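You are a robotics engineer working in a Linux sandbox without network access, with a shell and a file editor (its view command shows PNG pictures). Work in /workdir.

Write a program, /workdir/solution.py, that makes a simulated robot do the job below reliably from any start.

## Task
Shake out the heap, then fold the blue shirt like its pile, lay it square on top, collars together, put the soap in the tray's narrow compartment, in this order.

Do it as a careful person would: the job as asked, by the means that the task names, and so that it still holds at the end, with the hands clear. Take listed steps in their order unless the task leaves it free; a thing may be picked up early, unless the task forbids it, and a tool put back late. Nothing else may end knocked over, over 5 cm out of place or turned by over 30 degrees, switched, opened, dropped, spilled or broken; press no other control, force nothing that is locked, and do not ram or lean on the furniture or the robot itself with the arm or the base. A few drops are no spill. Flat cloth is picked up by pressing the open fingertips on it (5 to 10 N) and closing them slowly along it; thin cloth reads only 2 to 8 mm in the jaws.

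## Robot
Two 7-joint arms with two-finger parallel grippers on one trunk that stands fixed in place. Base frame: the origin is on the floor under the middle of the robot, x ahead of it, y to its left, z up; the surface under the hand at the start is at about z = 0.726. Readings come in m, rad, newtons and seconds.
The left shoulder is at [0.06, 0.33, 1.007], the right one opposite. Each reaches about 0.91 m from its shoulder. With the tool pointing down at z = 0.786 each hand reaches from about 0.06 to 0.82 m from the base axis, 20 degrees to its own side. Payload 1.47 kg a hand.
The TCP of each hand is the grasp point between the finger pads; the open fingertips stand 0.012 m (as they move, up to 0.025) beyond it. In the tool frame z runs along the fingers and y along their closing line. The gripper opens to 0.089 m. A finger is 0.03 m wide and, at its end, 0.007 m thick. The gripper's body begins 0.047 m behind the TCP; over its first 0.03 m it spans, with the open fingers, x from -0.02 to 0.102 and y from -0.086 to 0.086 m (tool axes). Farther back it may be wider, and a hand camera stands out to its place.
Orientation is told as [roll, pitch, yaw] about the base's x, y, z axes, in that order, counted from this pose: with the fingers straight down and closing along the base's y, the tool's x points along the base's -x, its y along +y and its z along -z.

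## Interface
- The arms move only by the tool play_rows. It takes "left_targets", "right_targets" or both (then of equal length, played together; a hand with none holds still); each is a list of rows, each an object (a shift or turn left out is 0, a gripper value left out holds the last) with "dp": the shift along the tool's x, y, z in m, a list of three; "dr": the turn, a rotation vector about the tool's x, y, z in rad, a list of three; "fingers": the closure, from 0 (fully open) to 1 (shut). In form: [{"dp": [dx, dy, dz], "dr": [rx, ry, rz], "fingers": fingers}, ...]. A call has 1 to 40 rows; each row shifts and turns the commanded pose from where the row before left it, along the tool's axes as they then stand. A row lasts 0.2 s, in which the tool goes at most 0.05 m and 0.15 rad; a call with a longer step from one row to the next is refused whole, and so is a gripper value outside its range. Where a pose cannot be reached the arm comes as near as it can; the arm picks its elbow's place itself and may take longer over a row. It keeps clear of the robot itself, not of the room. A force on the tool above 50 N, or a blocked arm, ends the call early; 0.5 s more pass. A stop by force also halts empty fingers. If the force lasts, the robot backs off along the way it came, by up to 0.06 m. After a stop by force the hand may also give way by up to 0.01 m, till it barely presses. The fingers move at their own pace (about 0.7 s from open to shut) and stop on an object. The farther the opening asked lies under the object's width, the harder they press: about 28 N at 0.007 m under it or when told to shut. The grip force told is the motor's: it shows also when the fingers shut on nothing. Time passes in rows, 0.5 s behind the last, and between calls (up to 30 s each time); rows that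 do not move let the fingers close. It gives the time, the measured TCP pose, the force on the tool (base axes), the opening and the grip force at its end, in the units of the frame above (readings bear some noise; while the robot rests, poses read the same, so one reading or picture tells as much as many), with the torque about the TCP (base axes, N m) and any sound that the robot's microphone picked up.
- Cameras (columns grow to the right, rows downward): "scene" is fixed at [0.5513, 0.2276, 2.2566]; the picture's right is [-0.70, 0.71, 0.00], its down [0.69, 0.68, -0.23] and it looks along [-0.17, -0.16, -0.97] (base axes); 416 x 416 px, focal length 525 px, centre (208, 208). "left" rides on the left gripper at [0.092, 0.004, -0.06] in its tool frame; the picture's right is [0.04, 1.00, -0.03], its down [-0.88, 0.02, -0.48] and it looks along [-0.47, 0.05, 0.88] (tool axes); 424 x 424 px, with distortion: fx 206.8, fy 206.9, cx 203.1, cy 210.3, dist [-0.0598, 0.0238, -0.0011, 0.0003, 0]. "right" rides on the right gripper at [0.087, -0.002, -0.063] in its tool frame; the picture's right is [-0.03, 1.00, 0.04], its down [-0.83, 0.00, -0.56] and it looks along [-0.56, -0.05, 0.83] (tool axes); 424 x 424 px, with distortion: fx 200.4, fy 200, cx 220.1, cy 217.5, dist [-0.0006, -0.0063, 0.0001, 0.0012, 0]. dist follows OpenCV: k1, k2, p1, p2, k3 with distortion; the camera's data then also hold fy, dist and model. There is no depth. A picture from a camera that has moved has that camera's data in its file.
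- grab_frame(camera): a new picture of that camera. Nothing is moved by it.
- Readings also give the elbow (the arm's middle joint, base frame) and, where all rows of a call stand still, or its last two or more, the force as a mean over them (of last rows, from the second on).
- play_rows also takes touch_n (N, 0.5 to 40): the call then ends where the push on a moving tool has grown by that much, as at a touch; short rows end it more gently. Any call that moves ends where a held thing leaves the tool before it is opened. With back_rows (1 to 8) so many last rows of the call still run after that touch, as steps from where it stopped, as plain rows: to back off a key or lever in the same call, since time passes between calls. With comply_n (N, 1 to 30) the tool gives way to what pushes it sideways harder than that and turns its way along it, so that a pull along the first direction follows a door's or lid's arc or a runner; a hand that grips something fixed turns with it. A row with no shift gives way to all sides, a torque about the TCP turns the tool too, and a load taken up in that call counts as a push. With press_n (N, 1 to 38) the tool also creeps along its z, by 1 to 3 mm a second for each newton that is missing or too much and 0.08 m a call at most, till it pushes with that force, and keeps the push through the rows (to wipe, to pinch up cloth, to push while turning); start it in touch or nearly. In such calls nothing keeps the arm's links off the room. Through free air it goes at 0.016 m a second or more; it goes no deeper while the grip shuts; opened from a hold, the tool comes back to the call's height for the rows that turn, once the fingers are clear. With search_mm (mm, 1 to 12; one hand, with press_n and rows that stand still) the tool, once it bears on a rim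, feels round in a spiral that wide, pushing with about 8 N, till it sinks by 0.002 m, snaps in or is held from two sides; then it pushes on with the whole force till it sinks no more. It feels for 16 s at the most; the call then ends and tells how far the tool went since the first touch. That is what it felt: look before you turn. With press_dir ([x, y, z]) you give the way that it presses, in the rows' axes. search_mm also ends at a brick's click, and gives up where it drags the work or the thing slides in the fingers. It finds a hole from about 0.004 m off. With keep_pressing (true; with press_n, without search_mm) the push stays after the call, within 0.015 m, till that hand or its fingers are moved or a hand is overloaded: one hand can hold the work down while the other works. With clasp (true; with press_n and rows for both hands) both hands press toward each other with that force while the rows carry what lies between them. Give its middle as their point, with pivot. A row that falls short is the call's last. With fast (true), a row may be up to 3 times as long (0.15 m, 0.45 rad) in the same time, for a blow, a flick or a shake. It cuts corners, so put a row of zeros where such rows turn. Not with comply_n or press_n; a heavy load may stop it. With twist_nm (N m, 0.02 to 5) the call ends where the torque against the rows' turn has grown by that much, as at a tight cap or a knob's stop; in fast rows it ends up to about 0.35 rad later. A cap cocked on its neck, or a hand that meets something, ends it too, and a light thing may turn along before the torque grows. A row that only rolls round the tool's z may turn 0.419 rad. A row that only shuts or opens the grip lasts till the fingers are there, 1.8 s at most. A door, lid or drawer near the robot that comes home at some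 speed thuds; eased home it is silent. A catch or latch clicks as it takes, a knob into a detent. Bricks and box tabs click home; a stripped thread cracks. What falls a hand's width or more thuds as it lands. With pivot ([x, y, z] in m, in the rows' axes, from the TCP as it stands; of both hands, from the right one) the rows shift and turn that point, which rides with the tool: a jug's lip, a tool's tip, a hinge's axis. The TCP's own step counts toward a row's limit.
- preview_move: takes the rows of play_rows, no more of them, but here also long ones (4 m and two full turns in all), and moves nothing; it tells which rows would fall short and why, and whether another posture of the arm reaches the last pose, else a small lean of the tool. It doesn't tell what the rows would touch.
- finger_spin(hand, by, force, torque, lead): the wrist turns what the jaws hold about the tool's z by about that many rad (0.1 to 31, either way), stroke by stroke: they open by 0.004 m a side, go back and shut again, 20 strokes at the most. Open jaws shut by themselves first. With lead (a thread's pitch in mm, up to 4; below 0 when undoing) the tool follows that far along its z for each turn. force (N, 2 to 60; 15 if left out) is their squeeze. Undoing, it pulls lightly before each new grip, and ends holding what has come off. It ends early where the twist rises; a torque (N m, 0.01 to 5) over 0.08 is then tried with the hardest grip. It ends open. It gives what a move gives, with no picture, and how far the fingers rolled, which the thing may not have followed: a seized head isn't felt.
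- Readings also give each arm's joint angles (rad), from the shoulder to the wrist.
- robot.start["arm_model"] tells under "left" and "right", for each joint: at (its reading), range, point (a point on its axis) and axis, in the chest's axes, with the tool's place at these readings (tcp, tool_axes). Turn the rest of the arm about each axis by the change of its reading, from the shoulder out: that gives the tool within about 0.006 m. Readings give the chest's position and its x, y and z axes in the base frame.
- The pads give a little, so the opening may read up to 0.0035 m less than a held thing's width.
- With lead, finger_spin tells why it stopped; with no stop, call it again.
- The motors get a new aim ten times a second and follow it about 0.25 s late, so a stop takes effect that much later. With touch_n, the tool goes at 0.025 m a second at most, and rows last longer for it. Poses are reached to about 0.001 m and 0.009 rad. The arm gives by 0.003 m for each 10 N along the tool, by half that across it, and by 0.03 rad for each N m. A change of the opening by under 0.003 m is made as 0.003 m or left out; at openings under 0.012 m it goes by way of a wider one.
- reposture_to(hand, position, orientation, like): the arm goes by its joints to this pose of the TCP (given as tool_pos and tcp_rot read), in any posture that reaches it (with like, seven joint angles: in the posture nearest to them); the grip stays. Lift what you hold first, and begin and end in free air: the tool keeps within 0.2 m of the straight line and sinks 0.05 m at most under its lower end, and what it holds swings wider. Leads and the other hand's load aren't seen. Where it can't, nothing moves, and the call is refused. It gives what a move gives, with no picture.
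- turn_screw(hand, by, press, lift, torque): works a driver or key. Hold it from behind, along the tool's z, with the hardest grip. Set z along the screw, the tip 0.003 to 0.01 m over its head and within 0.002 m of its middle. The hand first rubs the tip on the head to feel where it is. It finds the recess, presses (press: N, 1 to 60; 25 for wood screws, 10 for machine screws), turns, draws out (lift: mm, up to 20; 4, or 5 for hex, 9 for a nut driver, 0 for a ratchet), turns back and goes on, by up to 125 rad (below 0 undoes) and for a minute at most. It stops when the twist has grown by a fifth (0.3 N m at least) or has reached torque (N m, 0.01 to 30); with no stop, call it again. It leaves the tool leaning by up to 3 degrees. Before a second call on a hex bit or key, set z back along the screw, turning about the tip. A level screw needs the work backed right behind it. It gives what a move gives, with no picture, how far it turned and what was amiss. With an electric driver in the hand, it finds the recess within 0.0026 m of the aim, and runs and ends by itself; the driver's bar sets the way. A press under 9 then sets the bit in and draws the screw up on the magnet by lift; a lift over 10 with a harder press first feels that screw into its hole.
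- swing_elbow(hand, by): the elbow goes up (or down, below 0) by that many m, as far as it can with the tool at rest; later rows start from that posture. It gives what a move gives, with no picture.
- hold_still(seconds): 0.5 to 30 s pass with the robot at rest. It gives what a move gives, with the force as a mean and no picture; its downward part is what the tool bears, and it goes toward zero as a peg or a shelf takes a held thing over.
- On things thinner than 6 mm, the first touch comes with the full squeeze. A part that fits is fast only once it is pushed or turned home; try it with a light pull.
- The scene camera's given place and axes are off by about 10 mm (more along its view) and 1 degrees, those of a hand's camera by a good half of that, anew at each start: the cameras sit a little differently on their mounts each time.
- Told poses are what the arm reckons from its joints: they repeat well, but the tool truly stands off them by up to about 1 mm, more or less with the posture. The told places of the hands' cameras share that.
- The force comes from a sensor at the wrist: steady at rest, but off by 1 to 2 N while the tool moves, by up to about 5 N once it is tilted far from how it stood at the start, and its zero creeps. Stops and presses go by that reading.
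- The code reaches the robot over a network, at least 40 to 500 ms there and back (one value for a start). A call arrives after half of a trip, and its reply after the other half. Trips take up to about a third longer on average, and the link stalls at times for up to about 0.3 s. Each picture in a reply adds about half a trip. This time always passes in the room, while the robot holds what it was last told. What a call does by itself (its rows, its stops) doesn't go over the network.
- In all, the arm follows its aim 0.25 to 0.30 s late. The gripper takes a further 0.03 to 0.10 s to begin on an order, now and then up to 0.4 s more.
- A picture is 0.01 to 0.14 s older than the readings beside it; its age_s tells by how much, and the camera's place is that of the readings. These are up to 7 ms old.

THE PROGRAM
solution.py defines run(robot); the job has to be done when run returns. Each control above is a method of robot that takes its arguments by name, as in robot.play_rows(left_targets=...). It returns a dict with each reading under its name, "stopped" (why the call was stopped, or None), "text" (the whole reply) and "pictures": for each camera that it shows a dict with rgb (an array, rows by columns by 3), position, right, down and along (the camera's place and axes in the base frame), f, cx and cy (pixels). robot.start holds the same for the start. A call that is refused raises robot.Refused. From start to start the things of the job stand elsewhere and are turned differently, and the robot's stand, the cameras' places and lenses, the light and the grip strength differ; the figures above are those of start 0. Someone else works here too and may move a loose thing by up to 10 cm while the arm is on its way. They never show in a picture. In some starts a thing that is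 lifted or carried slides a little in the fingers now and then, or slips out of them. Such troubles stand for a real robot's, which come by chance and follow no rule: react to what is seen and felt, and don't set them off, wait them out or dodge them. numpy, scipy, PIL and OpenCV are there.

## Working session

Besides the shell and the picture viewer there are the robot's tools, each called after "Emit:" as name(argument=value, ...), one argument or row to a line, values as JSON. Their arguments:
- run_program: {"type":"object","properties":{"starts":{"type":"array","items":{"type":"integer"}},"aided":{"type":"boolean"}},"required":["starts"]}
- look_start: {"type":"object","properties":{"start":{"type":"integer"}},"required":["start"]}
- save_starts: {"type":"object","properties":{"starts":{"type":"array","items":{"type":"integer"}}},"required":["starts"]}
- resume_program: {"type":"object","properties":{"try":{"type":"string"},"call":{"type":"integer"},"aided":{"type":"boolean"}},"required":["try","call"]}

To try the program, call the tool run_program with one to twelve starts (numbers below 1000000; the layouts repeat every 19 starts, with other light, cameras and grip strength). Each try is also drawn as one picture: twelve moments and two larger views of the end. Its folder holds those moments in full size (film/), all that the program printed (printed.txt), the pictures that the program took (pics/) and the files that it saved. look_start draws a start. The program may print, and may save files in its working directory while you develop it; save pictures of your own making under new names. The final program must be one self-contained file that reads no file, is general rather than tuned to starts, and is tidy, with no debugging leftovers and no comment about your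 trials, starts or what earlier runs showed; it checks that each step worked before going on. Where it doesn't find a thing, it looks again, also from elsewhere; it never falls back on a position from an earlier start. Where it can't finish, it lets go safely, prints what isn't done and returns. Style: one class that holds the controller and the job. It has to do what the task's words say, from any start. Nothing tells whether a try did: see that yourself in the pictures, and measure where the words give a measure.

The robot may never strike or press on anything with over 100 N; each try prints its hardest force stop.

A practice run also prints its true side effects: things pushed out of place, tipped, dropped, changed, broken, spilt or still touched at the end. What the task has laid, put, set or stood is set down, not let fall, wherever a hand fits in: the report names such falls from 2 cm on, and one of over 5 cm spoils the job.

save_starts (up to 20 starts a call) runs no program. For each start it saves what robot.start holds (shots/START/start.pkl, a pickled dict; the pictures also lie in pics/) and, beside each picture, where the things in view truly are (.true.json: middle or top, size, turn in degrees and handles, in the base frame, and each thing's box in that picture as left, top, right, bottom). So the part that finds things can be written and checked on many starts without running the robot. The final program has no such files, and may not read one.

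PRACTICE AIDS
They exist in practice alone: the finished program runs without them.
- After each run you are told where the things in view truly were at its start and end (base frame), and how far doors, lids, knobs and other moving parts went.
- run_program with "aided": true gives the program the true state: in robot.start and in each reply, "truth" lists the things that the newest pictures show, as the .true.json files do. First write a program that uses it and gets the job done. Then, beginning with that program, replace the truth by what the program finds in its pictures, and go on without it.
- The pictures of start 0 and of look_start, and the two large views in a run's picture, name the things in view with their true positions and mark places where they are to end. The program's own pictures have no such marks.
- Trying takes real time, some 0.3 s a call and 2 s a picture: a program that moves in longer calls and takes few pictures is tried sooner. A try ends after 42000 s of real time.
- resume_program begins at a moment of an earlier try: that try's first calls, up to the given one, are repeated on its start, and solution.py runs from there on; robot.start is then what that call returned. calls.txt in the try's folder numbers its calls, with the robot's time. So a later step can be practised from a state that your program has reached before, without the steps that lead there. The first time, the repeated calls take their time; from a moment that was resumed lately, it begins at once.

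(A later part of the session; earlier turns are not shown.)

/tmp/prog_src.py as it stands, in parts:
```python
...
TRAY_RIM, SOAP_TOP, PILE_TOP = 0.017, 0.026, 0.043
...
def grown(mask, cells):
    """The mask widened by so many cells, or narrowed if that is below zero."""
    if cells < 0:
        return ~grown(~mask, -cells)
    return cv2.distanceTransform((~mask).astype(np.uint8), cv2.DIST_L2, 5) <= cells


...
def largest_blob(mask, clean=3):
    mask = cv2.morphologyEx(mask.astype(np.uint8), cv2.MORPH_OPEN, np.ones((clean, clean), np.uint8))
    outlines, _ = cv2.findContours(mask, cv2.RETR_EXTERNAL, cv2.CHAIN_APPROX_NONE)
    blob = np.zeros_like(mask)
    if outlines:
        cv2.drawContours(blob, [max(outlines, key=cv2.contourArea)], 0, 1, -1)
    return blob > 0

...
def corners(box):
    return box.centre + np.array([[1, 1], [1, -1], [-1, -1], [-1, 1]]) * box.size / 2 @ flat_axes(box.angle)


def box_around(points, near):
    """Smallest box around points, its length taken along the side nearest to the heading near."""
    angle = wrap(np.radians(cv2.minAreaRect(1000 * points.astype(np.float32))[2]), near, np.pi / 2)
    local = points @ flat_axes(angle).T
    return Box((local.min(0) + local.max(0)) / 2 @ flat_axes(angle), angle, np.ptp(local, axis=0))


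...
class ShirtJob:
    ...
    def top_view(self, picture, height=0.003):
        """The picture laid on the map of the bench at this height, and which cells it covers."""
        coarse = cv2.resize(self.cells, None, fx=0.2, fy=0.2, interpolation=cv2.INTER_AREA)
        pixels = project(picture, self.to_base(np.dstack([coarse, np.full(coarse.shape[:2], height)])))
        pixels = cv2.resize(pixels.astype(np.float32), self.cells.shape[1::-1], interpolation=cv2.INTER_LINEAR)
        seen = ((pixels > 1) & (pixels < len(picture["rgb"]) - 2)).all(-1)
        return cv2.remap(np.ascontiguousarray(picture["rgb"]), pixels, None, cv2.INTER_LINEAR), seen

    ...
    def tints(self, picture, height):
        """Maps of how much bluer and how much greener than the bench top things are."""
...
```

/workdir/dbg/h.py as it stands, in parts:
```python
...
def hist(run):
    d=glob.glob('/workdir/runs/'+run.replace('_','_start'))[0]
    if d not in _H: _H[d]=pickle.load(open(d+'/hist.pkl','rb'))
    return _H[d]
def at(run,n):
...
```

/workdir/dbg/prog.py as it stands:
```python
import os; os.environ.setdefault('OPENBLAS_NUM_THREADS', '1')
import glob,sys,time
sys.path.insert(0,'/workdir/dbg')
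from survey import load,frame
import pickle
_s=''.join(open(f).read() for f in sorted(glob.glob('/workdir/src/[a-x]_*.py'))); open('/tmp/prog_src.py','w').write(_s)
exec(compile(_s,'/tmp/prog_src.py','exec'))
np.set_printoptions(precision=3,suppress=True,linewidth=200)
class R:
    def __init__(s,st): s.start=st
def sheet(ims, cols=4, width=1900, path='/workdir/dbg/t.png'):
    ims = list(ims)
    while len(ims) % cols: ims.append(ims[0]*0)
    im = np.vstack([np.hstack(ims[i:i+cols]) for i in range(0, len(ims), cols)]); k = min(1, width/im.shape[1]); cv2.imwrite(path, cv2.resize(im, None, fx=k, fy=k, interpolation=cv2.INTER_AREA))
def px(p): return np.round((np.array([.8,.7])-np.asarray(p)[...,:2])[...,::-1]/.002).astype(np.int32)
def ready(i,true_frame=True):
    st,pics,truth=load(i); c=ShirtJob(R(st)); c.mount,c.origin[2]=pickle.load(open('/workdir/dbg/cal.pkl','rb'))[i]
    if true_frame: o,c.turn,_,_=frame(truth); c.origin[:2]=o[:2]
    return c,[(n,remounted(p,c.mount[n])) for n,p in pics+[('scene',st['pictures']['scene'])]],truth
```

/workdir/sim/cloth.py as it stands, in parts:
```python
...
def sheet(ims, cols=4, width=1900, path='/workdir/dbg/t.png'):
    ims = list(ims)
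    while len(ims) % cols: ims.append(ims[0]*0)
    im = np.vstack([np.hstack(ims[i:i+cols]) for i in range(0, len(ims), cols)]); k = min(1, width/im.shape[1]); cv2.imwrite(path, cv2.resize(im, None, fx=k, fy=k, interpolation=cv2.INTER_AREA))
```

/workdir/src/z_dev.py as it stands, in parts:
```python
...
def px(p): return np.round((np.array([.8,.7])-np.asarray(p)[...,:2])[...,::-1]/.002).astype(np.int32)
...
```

Emit:
run_program(
  starts=[95,97,99,100,101,103,104,105,106,107,109,113],
  aided=true,
)

```text
start 95: the program ran to its end; ended at 249 s after 123 calls; force stops 0; side effects: none; picture: runs/025_start95/film.png
truly, at the start (base frame, m): blue shirt middle [0.577, -0.004, 0.77], its own corners (two of the hem, then the upper outer ends) [[0.67, 0.004, 0.729], [0.567, -0.022, 0.728], [0.657, 0.121, 0.738], [0.646, -0.063, 0.727]], the middle of its top edge [0.468, 0.027, 0.73], 12% lying open; soap middle [0.46, 0.447, 0.739], turned -130.0 degrees; tray's narrow compartment top [0.403, -0.457, 0.73], turned -88.0 degrees; orange van tray middle [0.603, -0.451, 0.735], turned -88.0 degrees; folded blue shirt middle [0.64, -0.453, 0.759], turned -87.0 degrees; folded blue shirt middle [0.655, -0.446, 0.739], turned -89.0 degrees
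truly, at the end (base frame, m): blue shirt middle [0.592, 0.012, 0.767], its own corners (two of the hem, then the upper outer ends) [[0.682, 0.042, 0.729], [0.586, -0.012, 0.728], [0.643, 0.144, 0.739], [0.676, -0.034, 0.727]], the middle of its top edge [0.469, 0.018, 0.73], 12% lying open; soap middle [0.663, 0.38, 0.743], turned 173.0 degrees; tray's narrow compartment top [0.404, -0.457, 0.73], turned -87.0 degrees

start 97: the program ran to its end; ended at 249 s after 120 calls; force stops 0; side effects: none; picture: runs/025_start97/film.png
truly, at the start (base frame, m): blue shirt middle [0.536, -0.031, 0.771], its own corners (two of the hem, then the upper outer ends) [[0.629, -0.021, 0.731], [0.526, -0.05, 0.729], [0.613, 0.095, 0.739], [0.605, -0.089, 0.728]], the middle of its top edge [0.426, -0.002, 0.732], 12% lying open; soap middle [0.358, 0.327, 0.74], turned -27.0 degrees; tray's narrow compartment top [0.394, -0.504, 0.732], turned -88.0 degrees
truly, at the end (base frame, m): blue shirt middle [0.534, -0.012, 0.767], its own corners (two of the hem, then the upper outer ends) [[0.632, -0.017, 0.73], [0.525, -0.034, 0.729], [0.619, 0.105, 0.741], [0.599, -0.084, 0.728]], the middle of its top edge [0.422, 0.026, 0.732], 12% lying open; soap middle [0.67, 0.426, 0.744], turned 2.0 degrees; tray's narrow compartment top [0.394, -0.507, 0.732], turned -87.0 degrees

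start 99: the program ran to its end; ended at 227 s after 121 calls; force stops 0; side effects: none; picture: runs/025_start99/film.png
truly, at the start (base frame, m): blue shirt middle [0.555, 0.064, 0.777], its own corners (two of the hem, then the upper outer ends) [[0.494, 0.027, 0.739], [0.606, 0.063, 0.745], [0.57, -0.03, 0.738], [0.515, 0.096, 0.738]], the middle of its top edge [0.679, -0.003, 0.745], 13% lying open; soap middle [0.422, 0.392, 0.749], turned -145.0 degrees; tray's narrow compartment top [0.502, -0.479, 0.741], turned -85.0 degrees; washing basket middle [0.741, 0.38, 0.78], turned 20.0 degrees
truly, at the end (base frame, m): blue shirt middle [0.555, 0.064, 0.777], its own corners (two of the hem, then the upper outer ends) [[0.495, 0.027, 0.739], [0.606, 0.063, 0.746], [0.568, -0.03, 0.738], [0.515, 0.096, 0.738]], the middle of its top edge [0.68, -0.002, 0.746], 13% lying open; soap middle [0.709, 0.383, 0.753], turned -166.0 degrees; tray's narrow compartment top [0.5, -0.482, 0.741], turned -84.0 degrees

start 100: the program ran to its end; ended at 212 s after 125 calls; force stops 0; side effects: none; picture: runs/025_start100/film.png
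truly, at the start (base frame, m): blue shirt middle [0.443, -0.12, 0.773], its own corners (two of the hem, then the upper outer ends) [[0.35, -0.122, 0.732], [0.455, -0.103, 0.731], [0.356, -0.24, 0.741], [0.379, -0.057, 0.73]], the middle of its top edge [0.55, -0.158, 0.733], 12% lying open; soap middle [0.338, 0.272, 0.743], turned 71.0 degrees; tray's narrow compartment top [0.255, -0.593, 0.733], turned -93.0 degrees; washing basket middle [0.623, 0.207, 0.771], turned 11.0 degrees; folded blue shirt middle [0.496, -0.611, 0.762], turned -92.0 degrees; folded blue shirt middle [0.513, -0.607, 0.742], turned -95.0 degrees; orange van tray middle [0.458, -0.605, 0.738], turned -93.0 degrees
truly, at the end (base frame, m): blue shirt middle [0.442, -0.119, 0.772], its own corners (two of the hem, then the upper outer ends) [[0.35, -0.122, 0.732], [0.455, -0.103, 0.731], [0.356, -0.247, 0.733], [0.379, -0.057, 0.73]], the middle of its top edge [0.55, -0.158, 0.733], 12% lying open; soap middle [0.598, 0.215, 0.747], turned -177.0 degrees; tray's narrow compartment top [0.257, -0.593, 0.733], turned -92.0 degrees

start 101: the program ran to its end; ended at 213 s after 131 calls; force stops 0; side effects: van tray was pushed out of place; shirt basket was pushed out of place; picture: runs/025_start101/film.png
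truly, at the start (base frame, m): blue shirt middle [0.556, 0.061, 0.773], its own corners (two of the hem, then the upper outer ends) [[0.649, 0.058, 0.732], [0.543, 0.044, 0.73], [0.65, 0.176, 0.741], [0.617, -0.006, 0.73]], the middle of its top edge [0.451, 0.105, 0.733], 12% lying open; soap middle [0.441, 0.458, 0.742], turned 74.0 degrees; tray's narrow compartment top [0.33, -0.384, 0.733], turned -98.0 degrees; folded blue shirt middle [0.564, -0.42, 0.762], turned -97.0 degrees; orange van tray middle [0.528, -0.411, 0.738], turned -98.0 degrees; folded blue shirt middle [0.581, -0.419, 0.742], turned -99.0 degrees
truly, at the end (base frame, m): blue shirt middle [0.552, 0.058, 0.762], its own corners (two of the hem, then the upper outer ends) [[0.65, 0.059, 0.731], [0.541, 0.039, 0.731], [0.643, 0.174, 0.743], [0.617, -0.003, 0.73]], the middle of its top edge [0.447, 0.106, 0.732], 12% lying open; soap middle [0.968, 0.429, 0.746], turned 174.0 degrees; tray's narrow compartment top [0.462, -0.05, 0.733], turned 175.0 degrees

start 103: the program ran to its end; ended at 257 s after 135 calls; force stops 0; side effects: none; picture: runs/025_start103/film.png
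truly, at the start (base frame, m): blue shirt middle [0.528, -0.054, 0.782], its own corners (two of the hem, then the upper outer ends) [[0.621, -0.048, 0.742], [0.517, -0.072, 0.74], [0.611, 0.069, 0.75], [0.595, -0.114, 0.739]], the middle of its top edge [0.419, -0.02, 0.743], 12% lying open; soap middle [0.417, 0.374, 0.751], turned 38.0 degrees; tray's narrow compartment top [0.342, -0.49, 0.742], turned -94.0 degrees; folded blue shirt middle [0.579, -0.511, 0.772], turned -93.0 degrees; orange van tray middle [0.542, -0.504, 0.747], turned -94.0 degrees
truly, at the end (base frame, m): blue shirt middle [0.502, -0.042, 0.778], its own corners (two of the hem, then the upper outer ends) [[0.615, -0.06, 0.745], [0.497, -0.063, 0.74], [0.613, 0.068, 0.755], [0.534, -0.119, 0.739]], the middle of its top edge [0.414, 0.031, 0.742], 12% lying open; soap middle [0.679, 0.385, 0.755], turned -8.0 degrees; tray's narrow compartment top [0.34, -0.491, 0.742], turned -92.0 degrees

start 104: the program ran to its end; ended at 257 s after 125 calls; force stops 0; side effects: none; picture: runs/025_start104/film.png
truly, at the start (base frame, m): blue shirt middle [0.495, -0.041, 0.777], its own corners (two of the hem, then the upper outer ends) [[0.401, -0.041, 0.737], [0.507, -0.023, 0.735], [0.405, -0.159, 0.745], [0.431, 0.024, 0.735]], the middle of its top edge [0.601, -0.08, 0.738], 12% lying open; soap middle [0.439, 0.245, 0.748], turned 100.0 degrees; tray's narrow compartment top [0.334, -0.543, 0.738], turned -95.0 degrees; folded blue shirt middle [0.572, -0.569, 0.767], turned -94.0 degrees; orange van tray middle [0.535, -0.562, 0.743], turned -95.0 degrees; folded blue shirt middle [0.589, -0.567, 0.747], turned -97.0 degrees
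truly, at the end (base frame, m): blue shirt middle [0.495, -0.041, 0.776], its own corners (two of the hem, then the upper outer ends) [[0.401, -0.041, 0.737], [0.507, -0.023, 0.735], [0.464, -0.187, 0.743], [0.431, 0.024, 0.735]], the middle of its top edge [0.601, -0.08, 0.738], 11% lying open; soap middle [0.675, 0.323, 0.751], turned 177.0 degrees; tray's narrow compartment top [0.333, -0.547, 0.738], turned -95.0 degrees

start 105: the program ran to its end; ended at 213 s after 121 calls; force stops 0; side effects: none; picture: runs/025_start105/film.png
truly, at the start (base frame, m): blue shirt middle [0.528, -0.152, 0.781], its own corners (two of the hem, then the upper outer ends) [[0.44, -0.124, 0.739], [0.571, -0.115, 0.743], [0.553, -0.225, 0.738], [0.483, -0.058, 0.738]], the middle of its top edge [0.613, -0.263, 0.744], 12% lying open; soap middle [0.453, 0.197, 0.75], turned -128.0 degrees; tray's narrow compartment top [0.325, -0.591, 0.741], turned -98.0 degrees; folded blue shirt middle [0.559, -0.628, 0.77], turned -97.0 degrees; orange van tray middle [0.523, -0.619, 0.746], turned -98.0 degrees; folded blue shirt middle [0.576, -0.627, 0.75], turned -100.0 degrees
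truly, at the end (base frame, m): blue shirt middle [0.522, -0.155, 0.774], its own corners (two of the hem, then the upper outer ends) [[0.44, -0.124, 0.739], [0.57, -0.114, 0.744], [0.554, -0.223, 0.738], [0.483, -0.058, 0.738]], the middle of its top edge [0.642, -0.25, 0.743], 13% lying open; soap middle [0.728, 0.248, 0.754], turned -16.0 degrees; tray's narrow compartment top [0.323, -0.591, 0.741], turned -97.0 degrees

start 106: the program ran to its end; ended at 227 s after 122 calls; force stops 0; side effects: none; picture: runs/025_start106/film.png
truly, at the start (base frame, m): blue shirt middle [0.473, -0.025, 0.783], its own corners (two of the hem, then the upper outer ends) [[0.566, -0.022, 0.742], [0.461, -0.042, 0.741], [0.56, 0.096, 0.751], [0.538, -0.087, 0.74]], the middle of its top edge [0.366, 0.012, 0.743], 12% lying open; soap middle [0.353, 0.402, 0.752], turned 99.0 degrees; tray's narrow compartment top [0.282, -0.492, 0.743], turned -88.0 degrees; folded blue shirt middle [0.52, -0.487, 0.772], turned -87.0 degrees; washing basket middle [0.58, 0.396, 0.78], turned -8.0 degrees; orange van tray middle [0.483, -0.485, 0.748], turned -88.0 degrees; folded blue shirt middle [0.536, -0.476, 0.752], turned -89.0 degrees
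truly, at the end (base frame, m): blue shirt middle [0.468, -0.021, 0.778], its own corners (two of the hem, then the upper outer ends) [[0.567, -0.023, 0.741], [0.458, -0.042, 0.741], [0.558, 0.096, 0.75], [0.528, -0.083, 0.74]], the middle of its top edge [0.364, 0.017, 0.744], 12% lying open; soap middle [0.555, 0.406, 0.755], turned 165.0 degrees; tray's narrow compartment top [0.276, -0.495, 0.743], turned -86.0 degrees

start 107: the program ran to its end; ended at 205 s after 123 calls; force stops 0; side effects: work shirt on the floor; picture: runs/025_start107/film.png
truly, at the start (base frame, m): blue shirt middle [0.559, 0.079, 0.761], its own corners (two of the hem, then the upper outer ends) [[0.506, 0.109, 0.741], [0.58, 0.108, 0.73], [0.489, -0.063, 0.729], [0.518, 0.12, 0.729]], the middle of its top edge [0.691, 0.027, 0.732], 15% lying open; soap middle [0.461, 0.34, 0.742], turned 52.0 degrees; tray's narrow compartment top [0.382, -0.425, 0.732], turned -94.0 degrees; orange van tray middle [0.596, -0.44, 0.738], turned -94.0 degrees; folded blue shirt middle [0.636, -0.446, 0.762], turned -93.0 degrees
truly, at the end (base frame, m): blue shirt middle [0.286, 0.09, 0.033], its own corners (two of the hem, then the upper outer ends) [[0.198, 0.061, 0.064], [0.255, 0.013, 0.062], [0.361, 0.145, -0.001], [0.189, 0.037, 0.064]], the middle of its top edge [0.361, 0.021, 0.019], 15% lying open; soap middle [0.727, 0.38, 0.746], turned 173.0 degrees; tray's narrow compartment top [0.379, -0.425, 0.732], turned -92.0 degrees

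start 109: the program ran to its end; ended at 308 s after 167 calls; force stops 0; side effects: none; picture: runs/025_start109/film.png
truly, at the start (base frame, m): blue shirt middle [0.502, -0.161, 0.765], its own corners (two of the hem, then the upper outer ends) [[0.595, -0.155, 0.725], [0.491, -0.179, 0.723], [0.585, -0.038, 0.733], [0.569, -0.221, 0.722]], the middle of its top edge [0.393, -0.127, 0.726], 12% lying open; soap middle [0.339, 0.229, 0.734], turned -178.0 degrees; tray's narrow compartment top [0.33, -0.64, 0.725], turned -88.0 degrees; washing basket middle [0.579, 0.245, 0.761], turned 16.0 degrees; folded blue shirt middle [0.552, -0.637, 0.755], turned -87.0 degrees; folded blue shirt middle [0.567, -0.628, 0.734], turned -89.0 degrees; orange van tray middle [0.518, -0.634, 0.73], turned -88.0 degrees
truly, at the end (base frame, m): blue shirt middle [0.502, -0.161, 0.765], its own corners (two of the hem, then the upper outer ends) [[0.595, -0.155, 0.725], [0.491, -0.179, 0.723], [0.585, -0.038, 0.733], [0.569, -0.221, 0.722]], the middle of its top edge [0.393, -0.127, 0.726], 12% lying open; soap middle [0.546, 0.25, 0.737], turned -171.0 degrees; tray's narrow compartment top [0.329, -0.645, 0.725], turned -88.0 degrees

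start 113: the program ran to its end; ended at 279 s after 122 calls; force stops 0; side effects: none; picture: runs/025_start113/film.png
truly, at the start (base frame, m): blue shirt middle [0.457, -0.157, 0.773], its own corners (two of the hem, then the upper outer ends) [[0.551, -0.151, 0.732], [0.446, -0.175, 0.731], [0.54, -0.034, 0.741], [0.524, -0.218, 0.73]], the middle of its top edge [0.349, -0.123, 0.733], 12% lying open; soap middle [0.298, 0.275, 0.742], turned -123.0 degrees; tray's narrow compartment top [0.266, -0.607, 0.733], turned -90.0 degrees
truly, at the end (base frame, m): blue shirt middle [0.444, -0.135, 0.77], its own corners (two of the hem, then the upper outer ends) [[0.55, -0.154, 0.734], [0.435, -0.161, 0.731], [0.545, -0.033, 0.74], [0.501, -0.218, 0.73]], the middle of its top edge [0.341, -0.078, 0.733], 12% lying open; soap middle [0.574, 0.258, 0.746], turned -11.0 degrees; tray's narrow compartment top [0.264, -0.61, 0.733], turned -89.0 degrees
```

```bash
cd /workdir; grep -n "LET GO\|REFUSED\|Trouble\|Error\| None" runs/025*/log.txt | cut -c1-220; ./lg 025_101 60; 
```

```text
runs/025_start101/log.txt:55:LET GO stopped in row 6 (left hand): the held thing left the tool; the commanded pose is now the measured one
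runs/025_start101/log.txt:69:LET GO the soap is not in the jaws
runs/025_start101/log.txt:131:LET GO a finger stands on the tray's rim
runs/025_start101/log.txt:141:LET GO a finger stands on the tray's rim
runs/025_start101/log.txt:151:LET GO a finger stands on the tray's rim
runs/025_start101/log.txt:161:LET GO a finger stands on the tray's rim
runs/025_start101/log.txt:176:    raise Trouble("the tray does not go to its place")
runs/025_start101/log.txt:177:<run_path>.Trouble: the tray does not go to its place
runs/025_start103/log.txt:56:LET GO stopped in row 6 (left hand): the held thing left the tool; the commanded pose is now the measured one
runs/025_start109/log.txt:3:   find_tray None
runs/025_start109/log.txt:6:   find_tray None
runs/025_start109/log.txt:27:   find_tray None
runs/025_start109/log.txt:30:   find_tray None
runs/025_start109/log.txt:33:   find_tray None
runs/025_start109/log.txt:36:   find_tray None
runs/025_start109/log.txt:39:   find_tray None
runs/025_start109/log.txt:40:LET GO the tray with the pile is not found
runs/025_start109/log.txt:47:   find_tray None
runs/025_start109/log.txt:50:   find_tray None
runs/025_start109/log.txt:71:   find_tray None
runs/025_start109/log.txt:74:   find_tray None
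runs/025_start109/log.txt:77:   find_tray None
[62] pic left locate_soap/look_at .12
 find_soap Box(centre=([.106, .359]), angle=(1.4940243167867464), size=([.079, .047]))
[64] pic left locate_soap/look_at .12
 find_soap Box(centre=([.106, .356]), angle=(1.4940243167867464), size=([.077, .047]))
[66] clear_bench/carry_soap 1s t=102.5 l:[.105 .357 .036] w=72.1 [-.2 -.1 .3]
[67] clear_bench/carry_soap 1s t=104.2 l:[.105 .356 .009] w=72.1 [-.5 -.3 .1]
[68] clear_bench/carry_soap 1s t=105.5 l:[.105 .356 .009] w=44.4 [.2 -.5 .3]
[69] clear_bench/carry_soap 5s t=109.6 l:[.386 .462 .032] w=44.4 [-.4 -.3 -1.2]
[70] clear_bench/carry_soap 2s t=111.4 row 1 (left hand): TOUCH l:[.387 .462 .013] w=44.4 [.1 -.3 .1]
[71] clear_bench/carry_soap 1s t=112.4 l:[.387 .462 .013] w=56.7 [-.2 -.3 .1]
[72] clear_bench/carry_soap 1s t=114.2 l:[.387 .462 .153] w=88.9 [-.2 -.4 .2]
[74] pic left locate_soap/look_at .12
 find_soap Box(centre=([.383, .461]), angle=(.0), size=([.074, .046]))
[76] pic left put_basket/look_at .12
[78] pic left put_basket/look_at .12
 find_basket (Box(centre=([.425, .46]), angle=(.020000000000000684), size=([.288, .24])), (.08600000000000002))
[80] put_basket/move_basket 1s t=125.4 l:[.359 .34 .094] w=50.0 [-.8 .2 .4]
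[81] put_basket/move_basket 1s t=127.4 l:[.359 .339 .058] w=50.0 [-.1 -.1 .]
[82] put_basket/move_basket 1s t=128.6 l:[.359 .338 .058] w=3.2 [.8 -.7 .4]
[83] put_basket/move_basket 5s t=131.8 l:[.612 .342 .06] w=3.2 [.1 -.2 -.6]
[84] put_basket/move_basket 2s t=133.8 l:[.611 .342 .06] w=39.9 [-.1 -.4 .3]
[85] put_basket/move_basket 1s t=135.4 l:[.581 .343 .159] w=88.9 [-.3 -.2 .6]
[87] pic left put_basket/look_at .12
[89] pic left put_basket/look_at .12
 find_basket (Box(centre=([.663, .465]), angle=(6.661338147750939e-16), size=([.261, .24])), (.08600000000000002))
[91] clear_bench/feel_bench 1s t=145.2 l:[.2 .42 .012] w=11.9 [.3 -.4 .3]
[92] clear_bench/feel_bench 1s t=147.2 row 7 (left hand): TOUCH l:[.199 .42 .002] w=11.9 [-.1 -.4 .2]
[93] clear_bench/feel_bench 1s t=149.3 l:[.199 .42 .15] w=88.6 [-.1 -.2 .1]
[95] pic right locate_tray/look_at .12
 find_tray Box(centre=([.281, -.419]), angle=(-.02911793809449037), size=([.486, .316]))
 find_pile Box(centre=([.31 , -.419]), angle=(.0), size=([.344, .286]))
[97] put_tray/turn_tray 1s t=154.6 r:[.04 -.481 .02] w=88.9 [-.4 .1 -.1]
[98] put_tray/turn_tray 2s t=157.5 row 11 (right hand): TOUCH r:[.04 -.481 -.008] w=88.9 [-.5 .3 1.7]
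[99] put_tray/turn_tray 33s t=162.7 r:[.107 -.025 -.004] w=89.2 [3.6 -7. 3.7]
[100] put_tray/turn_tray 16s t=163.7 r:[.105 -.023 -.006] w=88.9 [-.4 .3 -.2]
[101] put_tray/turn_tray 25s t=165.5 r:[.106 -.024 .143] w=88.9 [-.3 .1 -.1]
[103] pic right locate_tray/look_at .12
 find_tray Box(centre=([.181, -.261]), angle=(-1.5559459340632884), size=([.486, .316]))
 find_pile Box(centre=([.177, -.294]), angle=(-1.5437758798107906), size=([.354, .278]))
[104] pic right locate_tray/look_at .12
 find_tray Box(centre=([.181, -.263]), angle=(-1.5549246461150537), size=([.486, .316]))
 find_pile Box(centre=([.177, -.294]), angle=(-1.5440170165639295), size=([.354, .278]))
[106] put_tray/turn_tray 12s t=173.8 r:[.248 -.021 .021] w=88.9 [-.4 -. 2.]
[107] put_tray/turn_tray 31s t=175.7 row 6 (right hand): TOUCH r:[.247 -.02 .013] w=89.2 [-.5 -.1 3.4]
LET GO a finger stands on the tray's rim
[108] let_go/let_go 14s t=176.5 l:[.091 .17 .56] w=88.6 [. -.4 .4] r:[.248 -.021 .013] w=89.2 [-.4 .3 3.8]
[109] let_go/let_go 33s t=178.9 l:[.091 .17 .56] w=88.6 [-.2 -.3 .4] r:[.247 -.02 .198] w=88.9 [-.2 -. .]
[111] pic right locate_tray/look_at .12
 find_tray Box(centre=([.181, -.265]), angle=(-1.5551725978558109), size=([.486, .316]))
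 find_pile Box(centre=([.177, -.294]), angle=(-1.5437758777301958), size=([.354, .278]))
[113] put_tray/turn_tray 15s t=184.4 r:[.247 -.023 .02] w=88.9 [-.1 -. 1.3]
[114] put_tray/turn_tray 37s t=186.2 row 6 (right hand): TOUCH r:[.248 -.022 .014] w=88.9 [-.6 -.1 3.]
LET GO a finger stands on the tray's rim
[115] let_go/let_go 16s t=187.0 l:[.091 .17 .56] w=88.6 [-.1 -.1 .] r:[.248 -.022 .013] w=88.9 [-.5 .1 3.4]
[116] let_go/let_go 20s t=188.6 l:[.091 .17 .56] w=88.6 [. -.1 .] r:[.246 -.022 .199] w=88.9 [-.1 -. .1]
[118] pic right locate_tray/look_at .12
 find_tray Box(centre=([.181, -.263]), angle=(-1.5550908117626152), size=([.486, .316]))
 find_pile Box(centre=([.177, -.294]), angle=(-1.5444866088461104), size=([.354, .278]))
[120] put_tray/turn_tray 8s t=194.3 r:[.247 -.021 .021] w=88.9 [-.4 -. 1.4]
[121] put_tray/turn_tray 23s t=196.1 row 6 (right hand): TOUCH r:[.247 -.02 .013] w=89.2 [-.1 .1 3.]
LET GO a finger stands on the tray's rim
[122] let_go/let_go 11s t=196.9 l:[.091 .17 .56] w=88.6 [. -.1 .4] r:[.247 -.021 .013] w=89.2 [-.3 .6 3.5]
[123] let_go/let_go 16s t=198.5 l:[.091 .17 .56] w=88.6 [.1 -.1 .2] r:[.246 -.022 .199] w=88.9 [-.1 .2 -.1]
[125] pic right locate_tray/look_at .12
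 find_tray Box(centre=([.181, -.264]), angle=(-1.5503909971886007), size=([.486, .316]))
 find_pile Box(centre=([.177, -.293]), angle=(-1.5440170165639295), size=([.352, .278]))
[127] put_tray/turn_tray 14s t=206.1 r:[.246 -.022 .02] w=88.9 [-.1 -.2 1.1]
[128] put_tray/turn_tray 23s t=207.8 row 5 (right hand): TOUCH r:[.247 -.022 .013] w=89.2 [-.2 .3 3.2]
LET GO a finger stands on the tray's rim
[129] let_go/let_go 11s t=208.6 l:[.091 .17 .56] w=88.6 [.1 -.2 .6] r:[.246 -.022 .014] w=88.9 [-.2 .2 3.3]
[130] let_go/let_go 17s t=210.2 l:[.091 .17 .56] w=88.6 [-.1 -.1 .2] r:[.246 -.022 .199] w=88.9 [-.2 -.1 .1]
Traceback (most recent call last):
 File "solution.py", line 1255, in run
 try: experiment(c)
 ~~~~~~~~~~^^^
 File "solution.py", line 1261, in experiment
 c.put_tray(np.array([.175, -.02 - c.tray.size[0] / 2]), -way * np.pi / 2); c.show(lines=[corners(c.tray), corners(c.pile)], height=.017); c.tray_back()
 ~~~~~~~~~~~^^
 File "solution.py", line 903, in tray_back
 self.put_tray(self.tray_home.centre, self.tray_home.angle)
 ~~~~~~~~~~~~~^^^^^^^^^^^^^^^^^^^^^^^^^^^^^^^^^^^^^^^^^^^^^
 File "solution.py", line 844, in put_tray
 raise Trouble("the tray does not go to its place")
<run_path>.Trouble: the tray does not go to its place
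```

View /workdir/runs/025_start107/film.png

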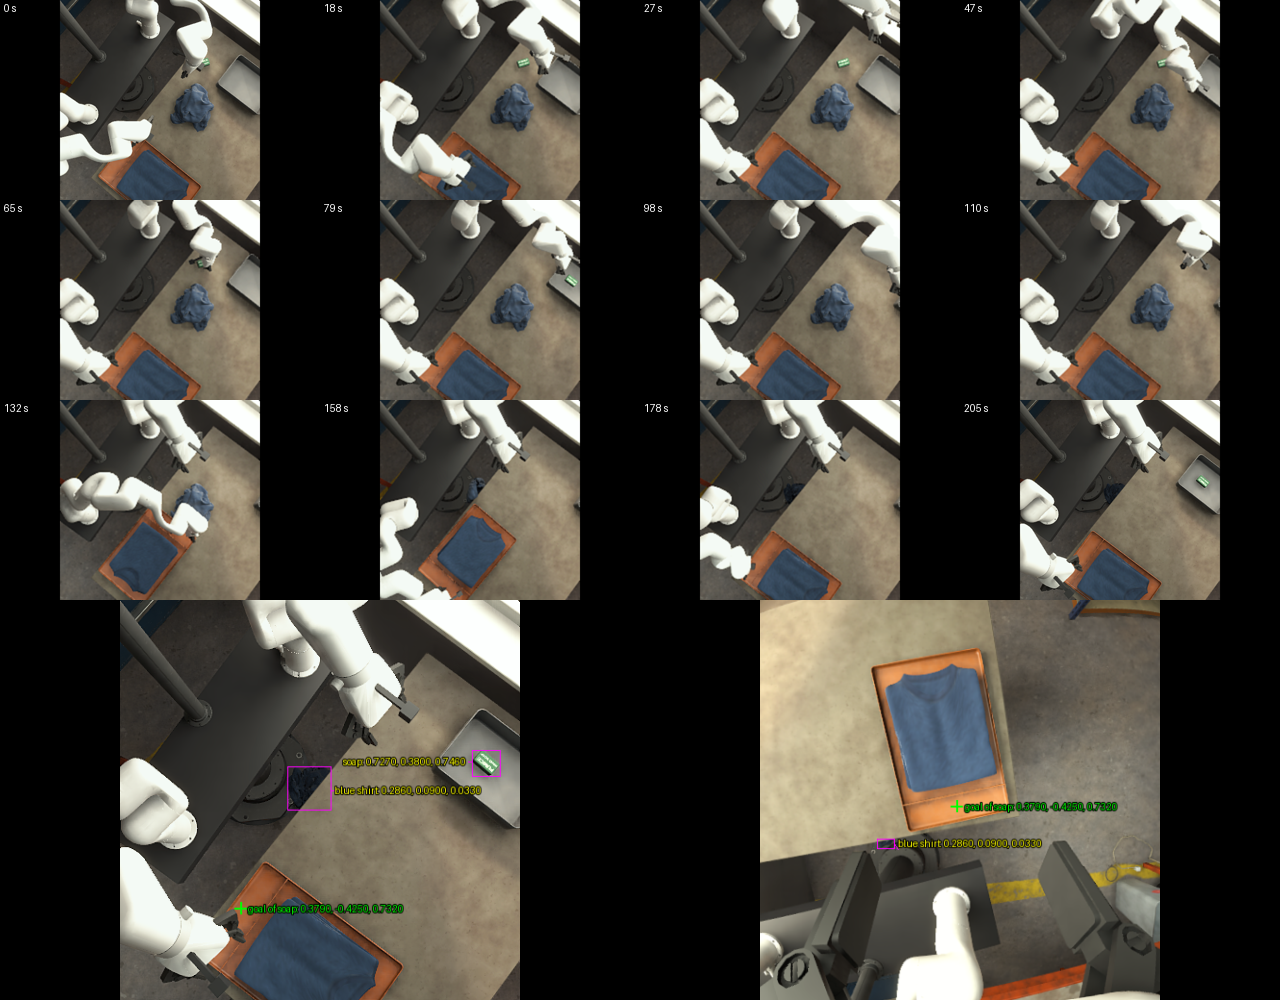

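```bash
cd /workdir; ./lg 025_101 40 60; ./lg 025_103 40 56; ./lg 025_109 0 70 | grep -v survey/reposture; cd dbg; cat > t4.py <<'E'
from h import *
ims=[]
H=hist('025_109')
ns=[i+1 for i,e in enumerate(H) if e[0]=='grab_frame' and e[1]['camera']=='right']
print(ns)
for n in [ns[0],ns[1],ns[2],ns[6],ns[8],ns[9]]:
    c,p,tr=at('025_109',n)
    blue,green=c.tints(p,TRAY_RIM)
    orange=-np.max([blue + green, 2.5 * blue, 5 * green], 0)
    th=np.clip(0.45 * np.percentile(orange, 99.3), 0.35, 0.7); print(th,np.percentile(orange, 99.3))
    v=c.top_view(p,TRAY_RIM)[0][...,::-1].copy()
    orange=orange>th
    cv2.drawContours(v, cv2.findContours((orange).astype(np.uint8), 1, 1)[0], -1, (0,255,0), 1)
    orange &= grown(largest_blob(grown(orange, 12) | (blue > 0.4) & grown(orange, 60)), 2)
    orange &= grown(grown(orange, -2), 6)
    b=box_around(c.cells[orange],0); print(n,b); cv2.polylines(v,[px(corners(b))],True,(0,0,255))
    ims.append(v)
sheet(ims,3)
E
python3 t4.py
```

```text
[40] pic left locate_soap/look_at .12
 find_soap Box(centre=([.103, .438]), angle=(1.405647582328576), size=([.077, .047]))
[42] clear_bench/carry_soap 1s t=61.4 l:[.102 .439 .036] w=71.7 [-.3 -.3 .3]
[43] clear_bench/carry_soap 1s t=63.1 l:[.103 .438 .009] w=71.7 [-.2 -. .6]
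[44] clear_bench/carry_soap 1s t=64.4 l:[.103 .437 .009] w=44.4 [-1.2 -.7 1.8]
[45] clear_bench/carry_soap 2s t=66.1 row 6 (left hand): the held thing left the tool; the commanded pose is now the l:[.159 .442 .121] w=15.0 [. -.3 .8] heard: thud
LET GO stopped in row 6 (left hand): the held thing left the tool; the commanded pose is now the measured one
[46] let_go/let_go 9s t=68.4 l:[.25 .14 .049] w=15.0 [-.2 -.5 .5] r:[.2 -.26 .5] w=88.9 [-.2 .3 .1]
[47] let_go/let_go 43s t=71.0 row 1 (left hand): TOUCH l:[.251 .14 .012] w=15.0 [-.6 -.6 3.4]
[48] let_go/let_go 26s t=72.2 l:[.25 .14 .012] w=44.8 [-.2 1. 1.7] r:[.2 -.26 .5] w=88.9 [-.2 .2 .1]
[49] let_go/let_go 31s t=74.2 l:[.25 .14 .199] w=88.6 [-.3 -.2 .] r:[.2 -.26 .5] w=88.9 [-.1 .2 .1]
[53] pic left locate_soap/look_at .12
 find_soap Box(centre=([.113, .44]), angle=(1.49948885702748), size=([.077, .047]))
[55] clear_bench/carry_soap 1s t=84.6 l:[.112 .44 .035] w=71.7 [.1 -.3 .5]
[56] clear_bench/carry_soap 2s t=87.0 l:[.113 .44 .01] w=71.7 [-.2 -.3 .4]
[57] clear_bench/carry_soap 1s t=88.3 l:[.113 .441 .01] w=14.7 [-.3 -.4 .3]
LET GO the soap is not in the jaws
[58] let_go/let_go 1s t=89.6 l:[.113 .441 .01] w=44.8 [-.2 -.5 .2] r:[.146 -.409 .543] w=88.9 [-.2 .4 .]
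[59] let_go/let_go 1s t=91.6 l:[.112 .44 .2] w=88.9 [-.1 -.4 -.1] r:[.146 -.409 .543] w=88.9 [-.3 .4 .]
[40] pic left locate_soap/look_at .12
 find_soap Box(centre=([.136, .479]), angle=(.6947382343577257), size=([.078, .049]))
[42] clear_bench/carry_soap 1s t=73.1 l:[.137 .478 .035] w=72.1 [.1 .1 .2]
[43] clear_bench/carry_soap 1s t=75.0 l:[.136 .479 .01] w=72.1 [.3 .3 .1]
[44] clear_bench/carry_soap 1s t=76.4 l:[.136 .479 .01] w=44.9 [.6 .1 .2]
[45] clear_bench/carry_soap 2s t=78.4 row 6 (left hand): the held thing left the tool; the commanded pose is now the l:[.242 .473 .121] w=15.0 [.3 . .1]
LET GO stopped in row 6 (left hand): the held thing left the tool; the commanded pose is now the measured one
[46] let_go/let_go 8s t=81.0 l:[.25 .14 .05] w=15.0 [.4 . .3] r:[.2 -.259 .5] w=88.7 [-.2 .1 .1]
[47] let_go/let_go 44s t=83.8 row 1 (left hand): TOUCH l:[.251 .139 .01] w=14.3 [-.2 .3 3.1]
[48] let_go/let_go 26s t=85.3 l:[.25 .141 .01] w=44.5 [.5 1.1 1.9] r:[.2 -.26 .5] w=88.7 [-.2 -. .2]
[49] let_go/let_go 30s t=87.5 l:[.25 .141 .2] w=88.7 [.4 .1 -.1] r:[.2 -.26 .5] w=88.7 [-.3 -.1 -.1]
[53] pic left locate_soap/look_at .12
 find_soap Box(centre=([.158, .478]), angle=(.674740890627457), size=([.078, .049]))
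[55] clear_bench/carry_soap 1s t=97.0 l:[.158 .478 .035] w=71.7 [-. .1 .]
[56] clear_bench/carry_soap 1s t=98.8 l:[.158 .478 .011] w=71.7 [.1 . -.1]
[2] pic right experiment/survey .12
 find_tray None
[4] pic right experiment/survey .12
 find_tray None
[6] pic right experiment/survey .12
 find_tray Box(centre=([.285, -.5]), angle=(.04038207336941391), size=([.465, .313]))
[9] pic left experiment/survey .12
[10] pic right experiment/survey .12
[13] pic left experiment/survey .12
[14] pic right experiment/survey .12
[17] pic left experiment/survey .12
[18] pic right experiment/survey .12
[21] pic left experiment/survey .12
[22] pic right experiment/survey .12
[23] pic scene experiment/survey .12
 find_tray None
[25] pic right locate_tray/look_at .12
 find_tray None
[27] pic right locate_tray/look_at .12
 find_tray None
[29] pic right locate_tray/look_at .12
 find_tray None
[31] pic right locate_tray/look_at .12
 find_tray None
LET GO the tray with the pile is not found
[32] let_go/let_go 1s t=55.0 l:[.177 .521 .506] w=88.7 [.3 . -.6] r:[.103 -.291 .541] w=88.7 [.3 . .2]
[33] let_go/let_go 1s t=56.3 l:[.177 .521 .506] w=88.7 [.3 . -.5] r:[.103 -.291 .541] w=88.7 [.2 .1 .3]
[37] pic right experiment/survey .12
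 find_tray None
[39] pic right experiment/survey .12
 find_tray None
[41] pic right experiment/survey .12
 find_tray Box(centre=([.284, -.501]), angle=(.039978683526861736), size=([.466, .314]))
[44] pic left experiment/survey .12
[45] pic right experiment/survey .12
[48] pic left experiment/survey .12
[49] pic right experiment/survey .12
[52] pic left experiment/survey .12
[53] pic right experiment/survey .12
[56] pic left experiment/survey .12
[57] pic right experiment/survey .12
[58] pic scene experiment/survey .12
 find_tray None
[60] pic right locate_tray/look_at .12
 find_tray None
[62] pic right locate_tray/look_at .12
 find_tray None
[64] pic right locate_tray/look_at .12
 find_tray Box(centre=([.279, -.345]), angle=(.042228405502462985), size=([.456, .3]))
 find_pile Box(centre=([.31 , -.346]), angle=(.05778682977849048), size=([.349, .287]))
 find_basket (Box(centre=([.327, .537]), angle=(.2800000000000009), size=([.285, .24])), (.07800000000000001))
FRAME [.242 -.288 .722] -.014021316473138173 Box(centre=array([.279, -.345]), angle=np.float64(.042228405502462985), size=array([.456, .3])) Box(centre=array([.31 , -.346]), angle=np.float64(.05778682
[68] pic left put_basket/look_at .12
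[70] pic left put_basket/look_at .12
 find_basket (Box(centre=([.329, .536]), angle=(.30000000000000093), size=([.285, .243])), (.07800000000000001))
[2, 4, 6, 10, 14, 18, 22, 25, 27, 29, 31, 37, 39, 41, 45, 49, 53, 57, 60, 62, 64, 116, 124, 125, 133, 134, 142, 143, 151]
0.7 1.7340372
2 Box(centre=array([ 0.094, -0.512]), angle=np.float64(0.0), size=array([0.1  , 0.308]))
0.7 1.6359706
4 Box(centre=array([ 0.085, -0.513]), angle=np.float64(-0.02026758800188455), size=array([0.099, 0.307]))
0.7 1.7730771
6 Box(centre=array([ 0.285, -0.5  ]), angle=np.float64(0.04038207336941391), size=array([0.465, 0.313]))
0.7 1.6006713
22 Box(centre=array([ 0.076, -0.406]), angle=np.float64(-0.05400145005575485), size=array([0.096, 0.303]))
0.7 1.6329172
27 Box(centre=array([ 0.096, -0.356]), angle=np.float64(0.0), size=array([0.096, 0.3  ]))
0.6558818 1.4575152
29 Box(centre=array([ 0.095, -0.356]), angle=np.float64(0.021273382802417973), size=array([0.091, 0.3  ]))
```

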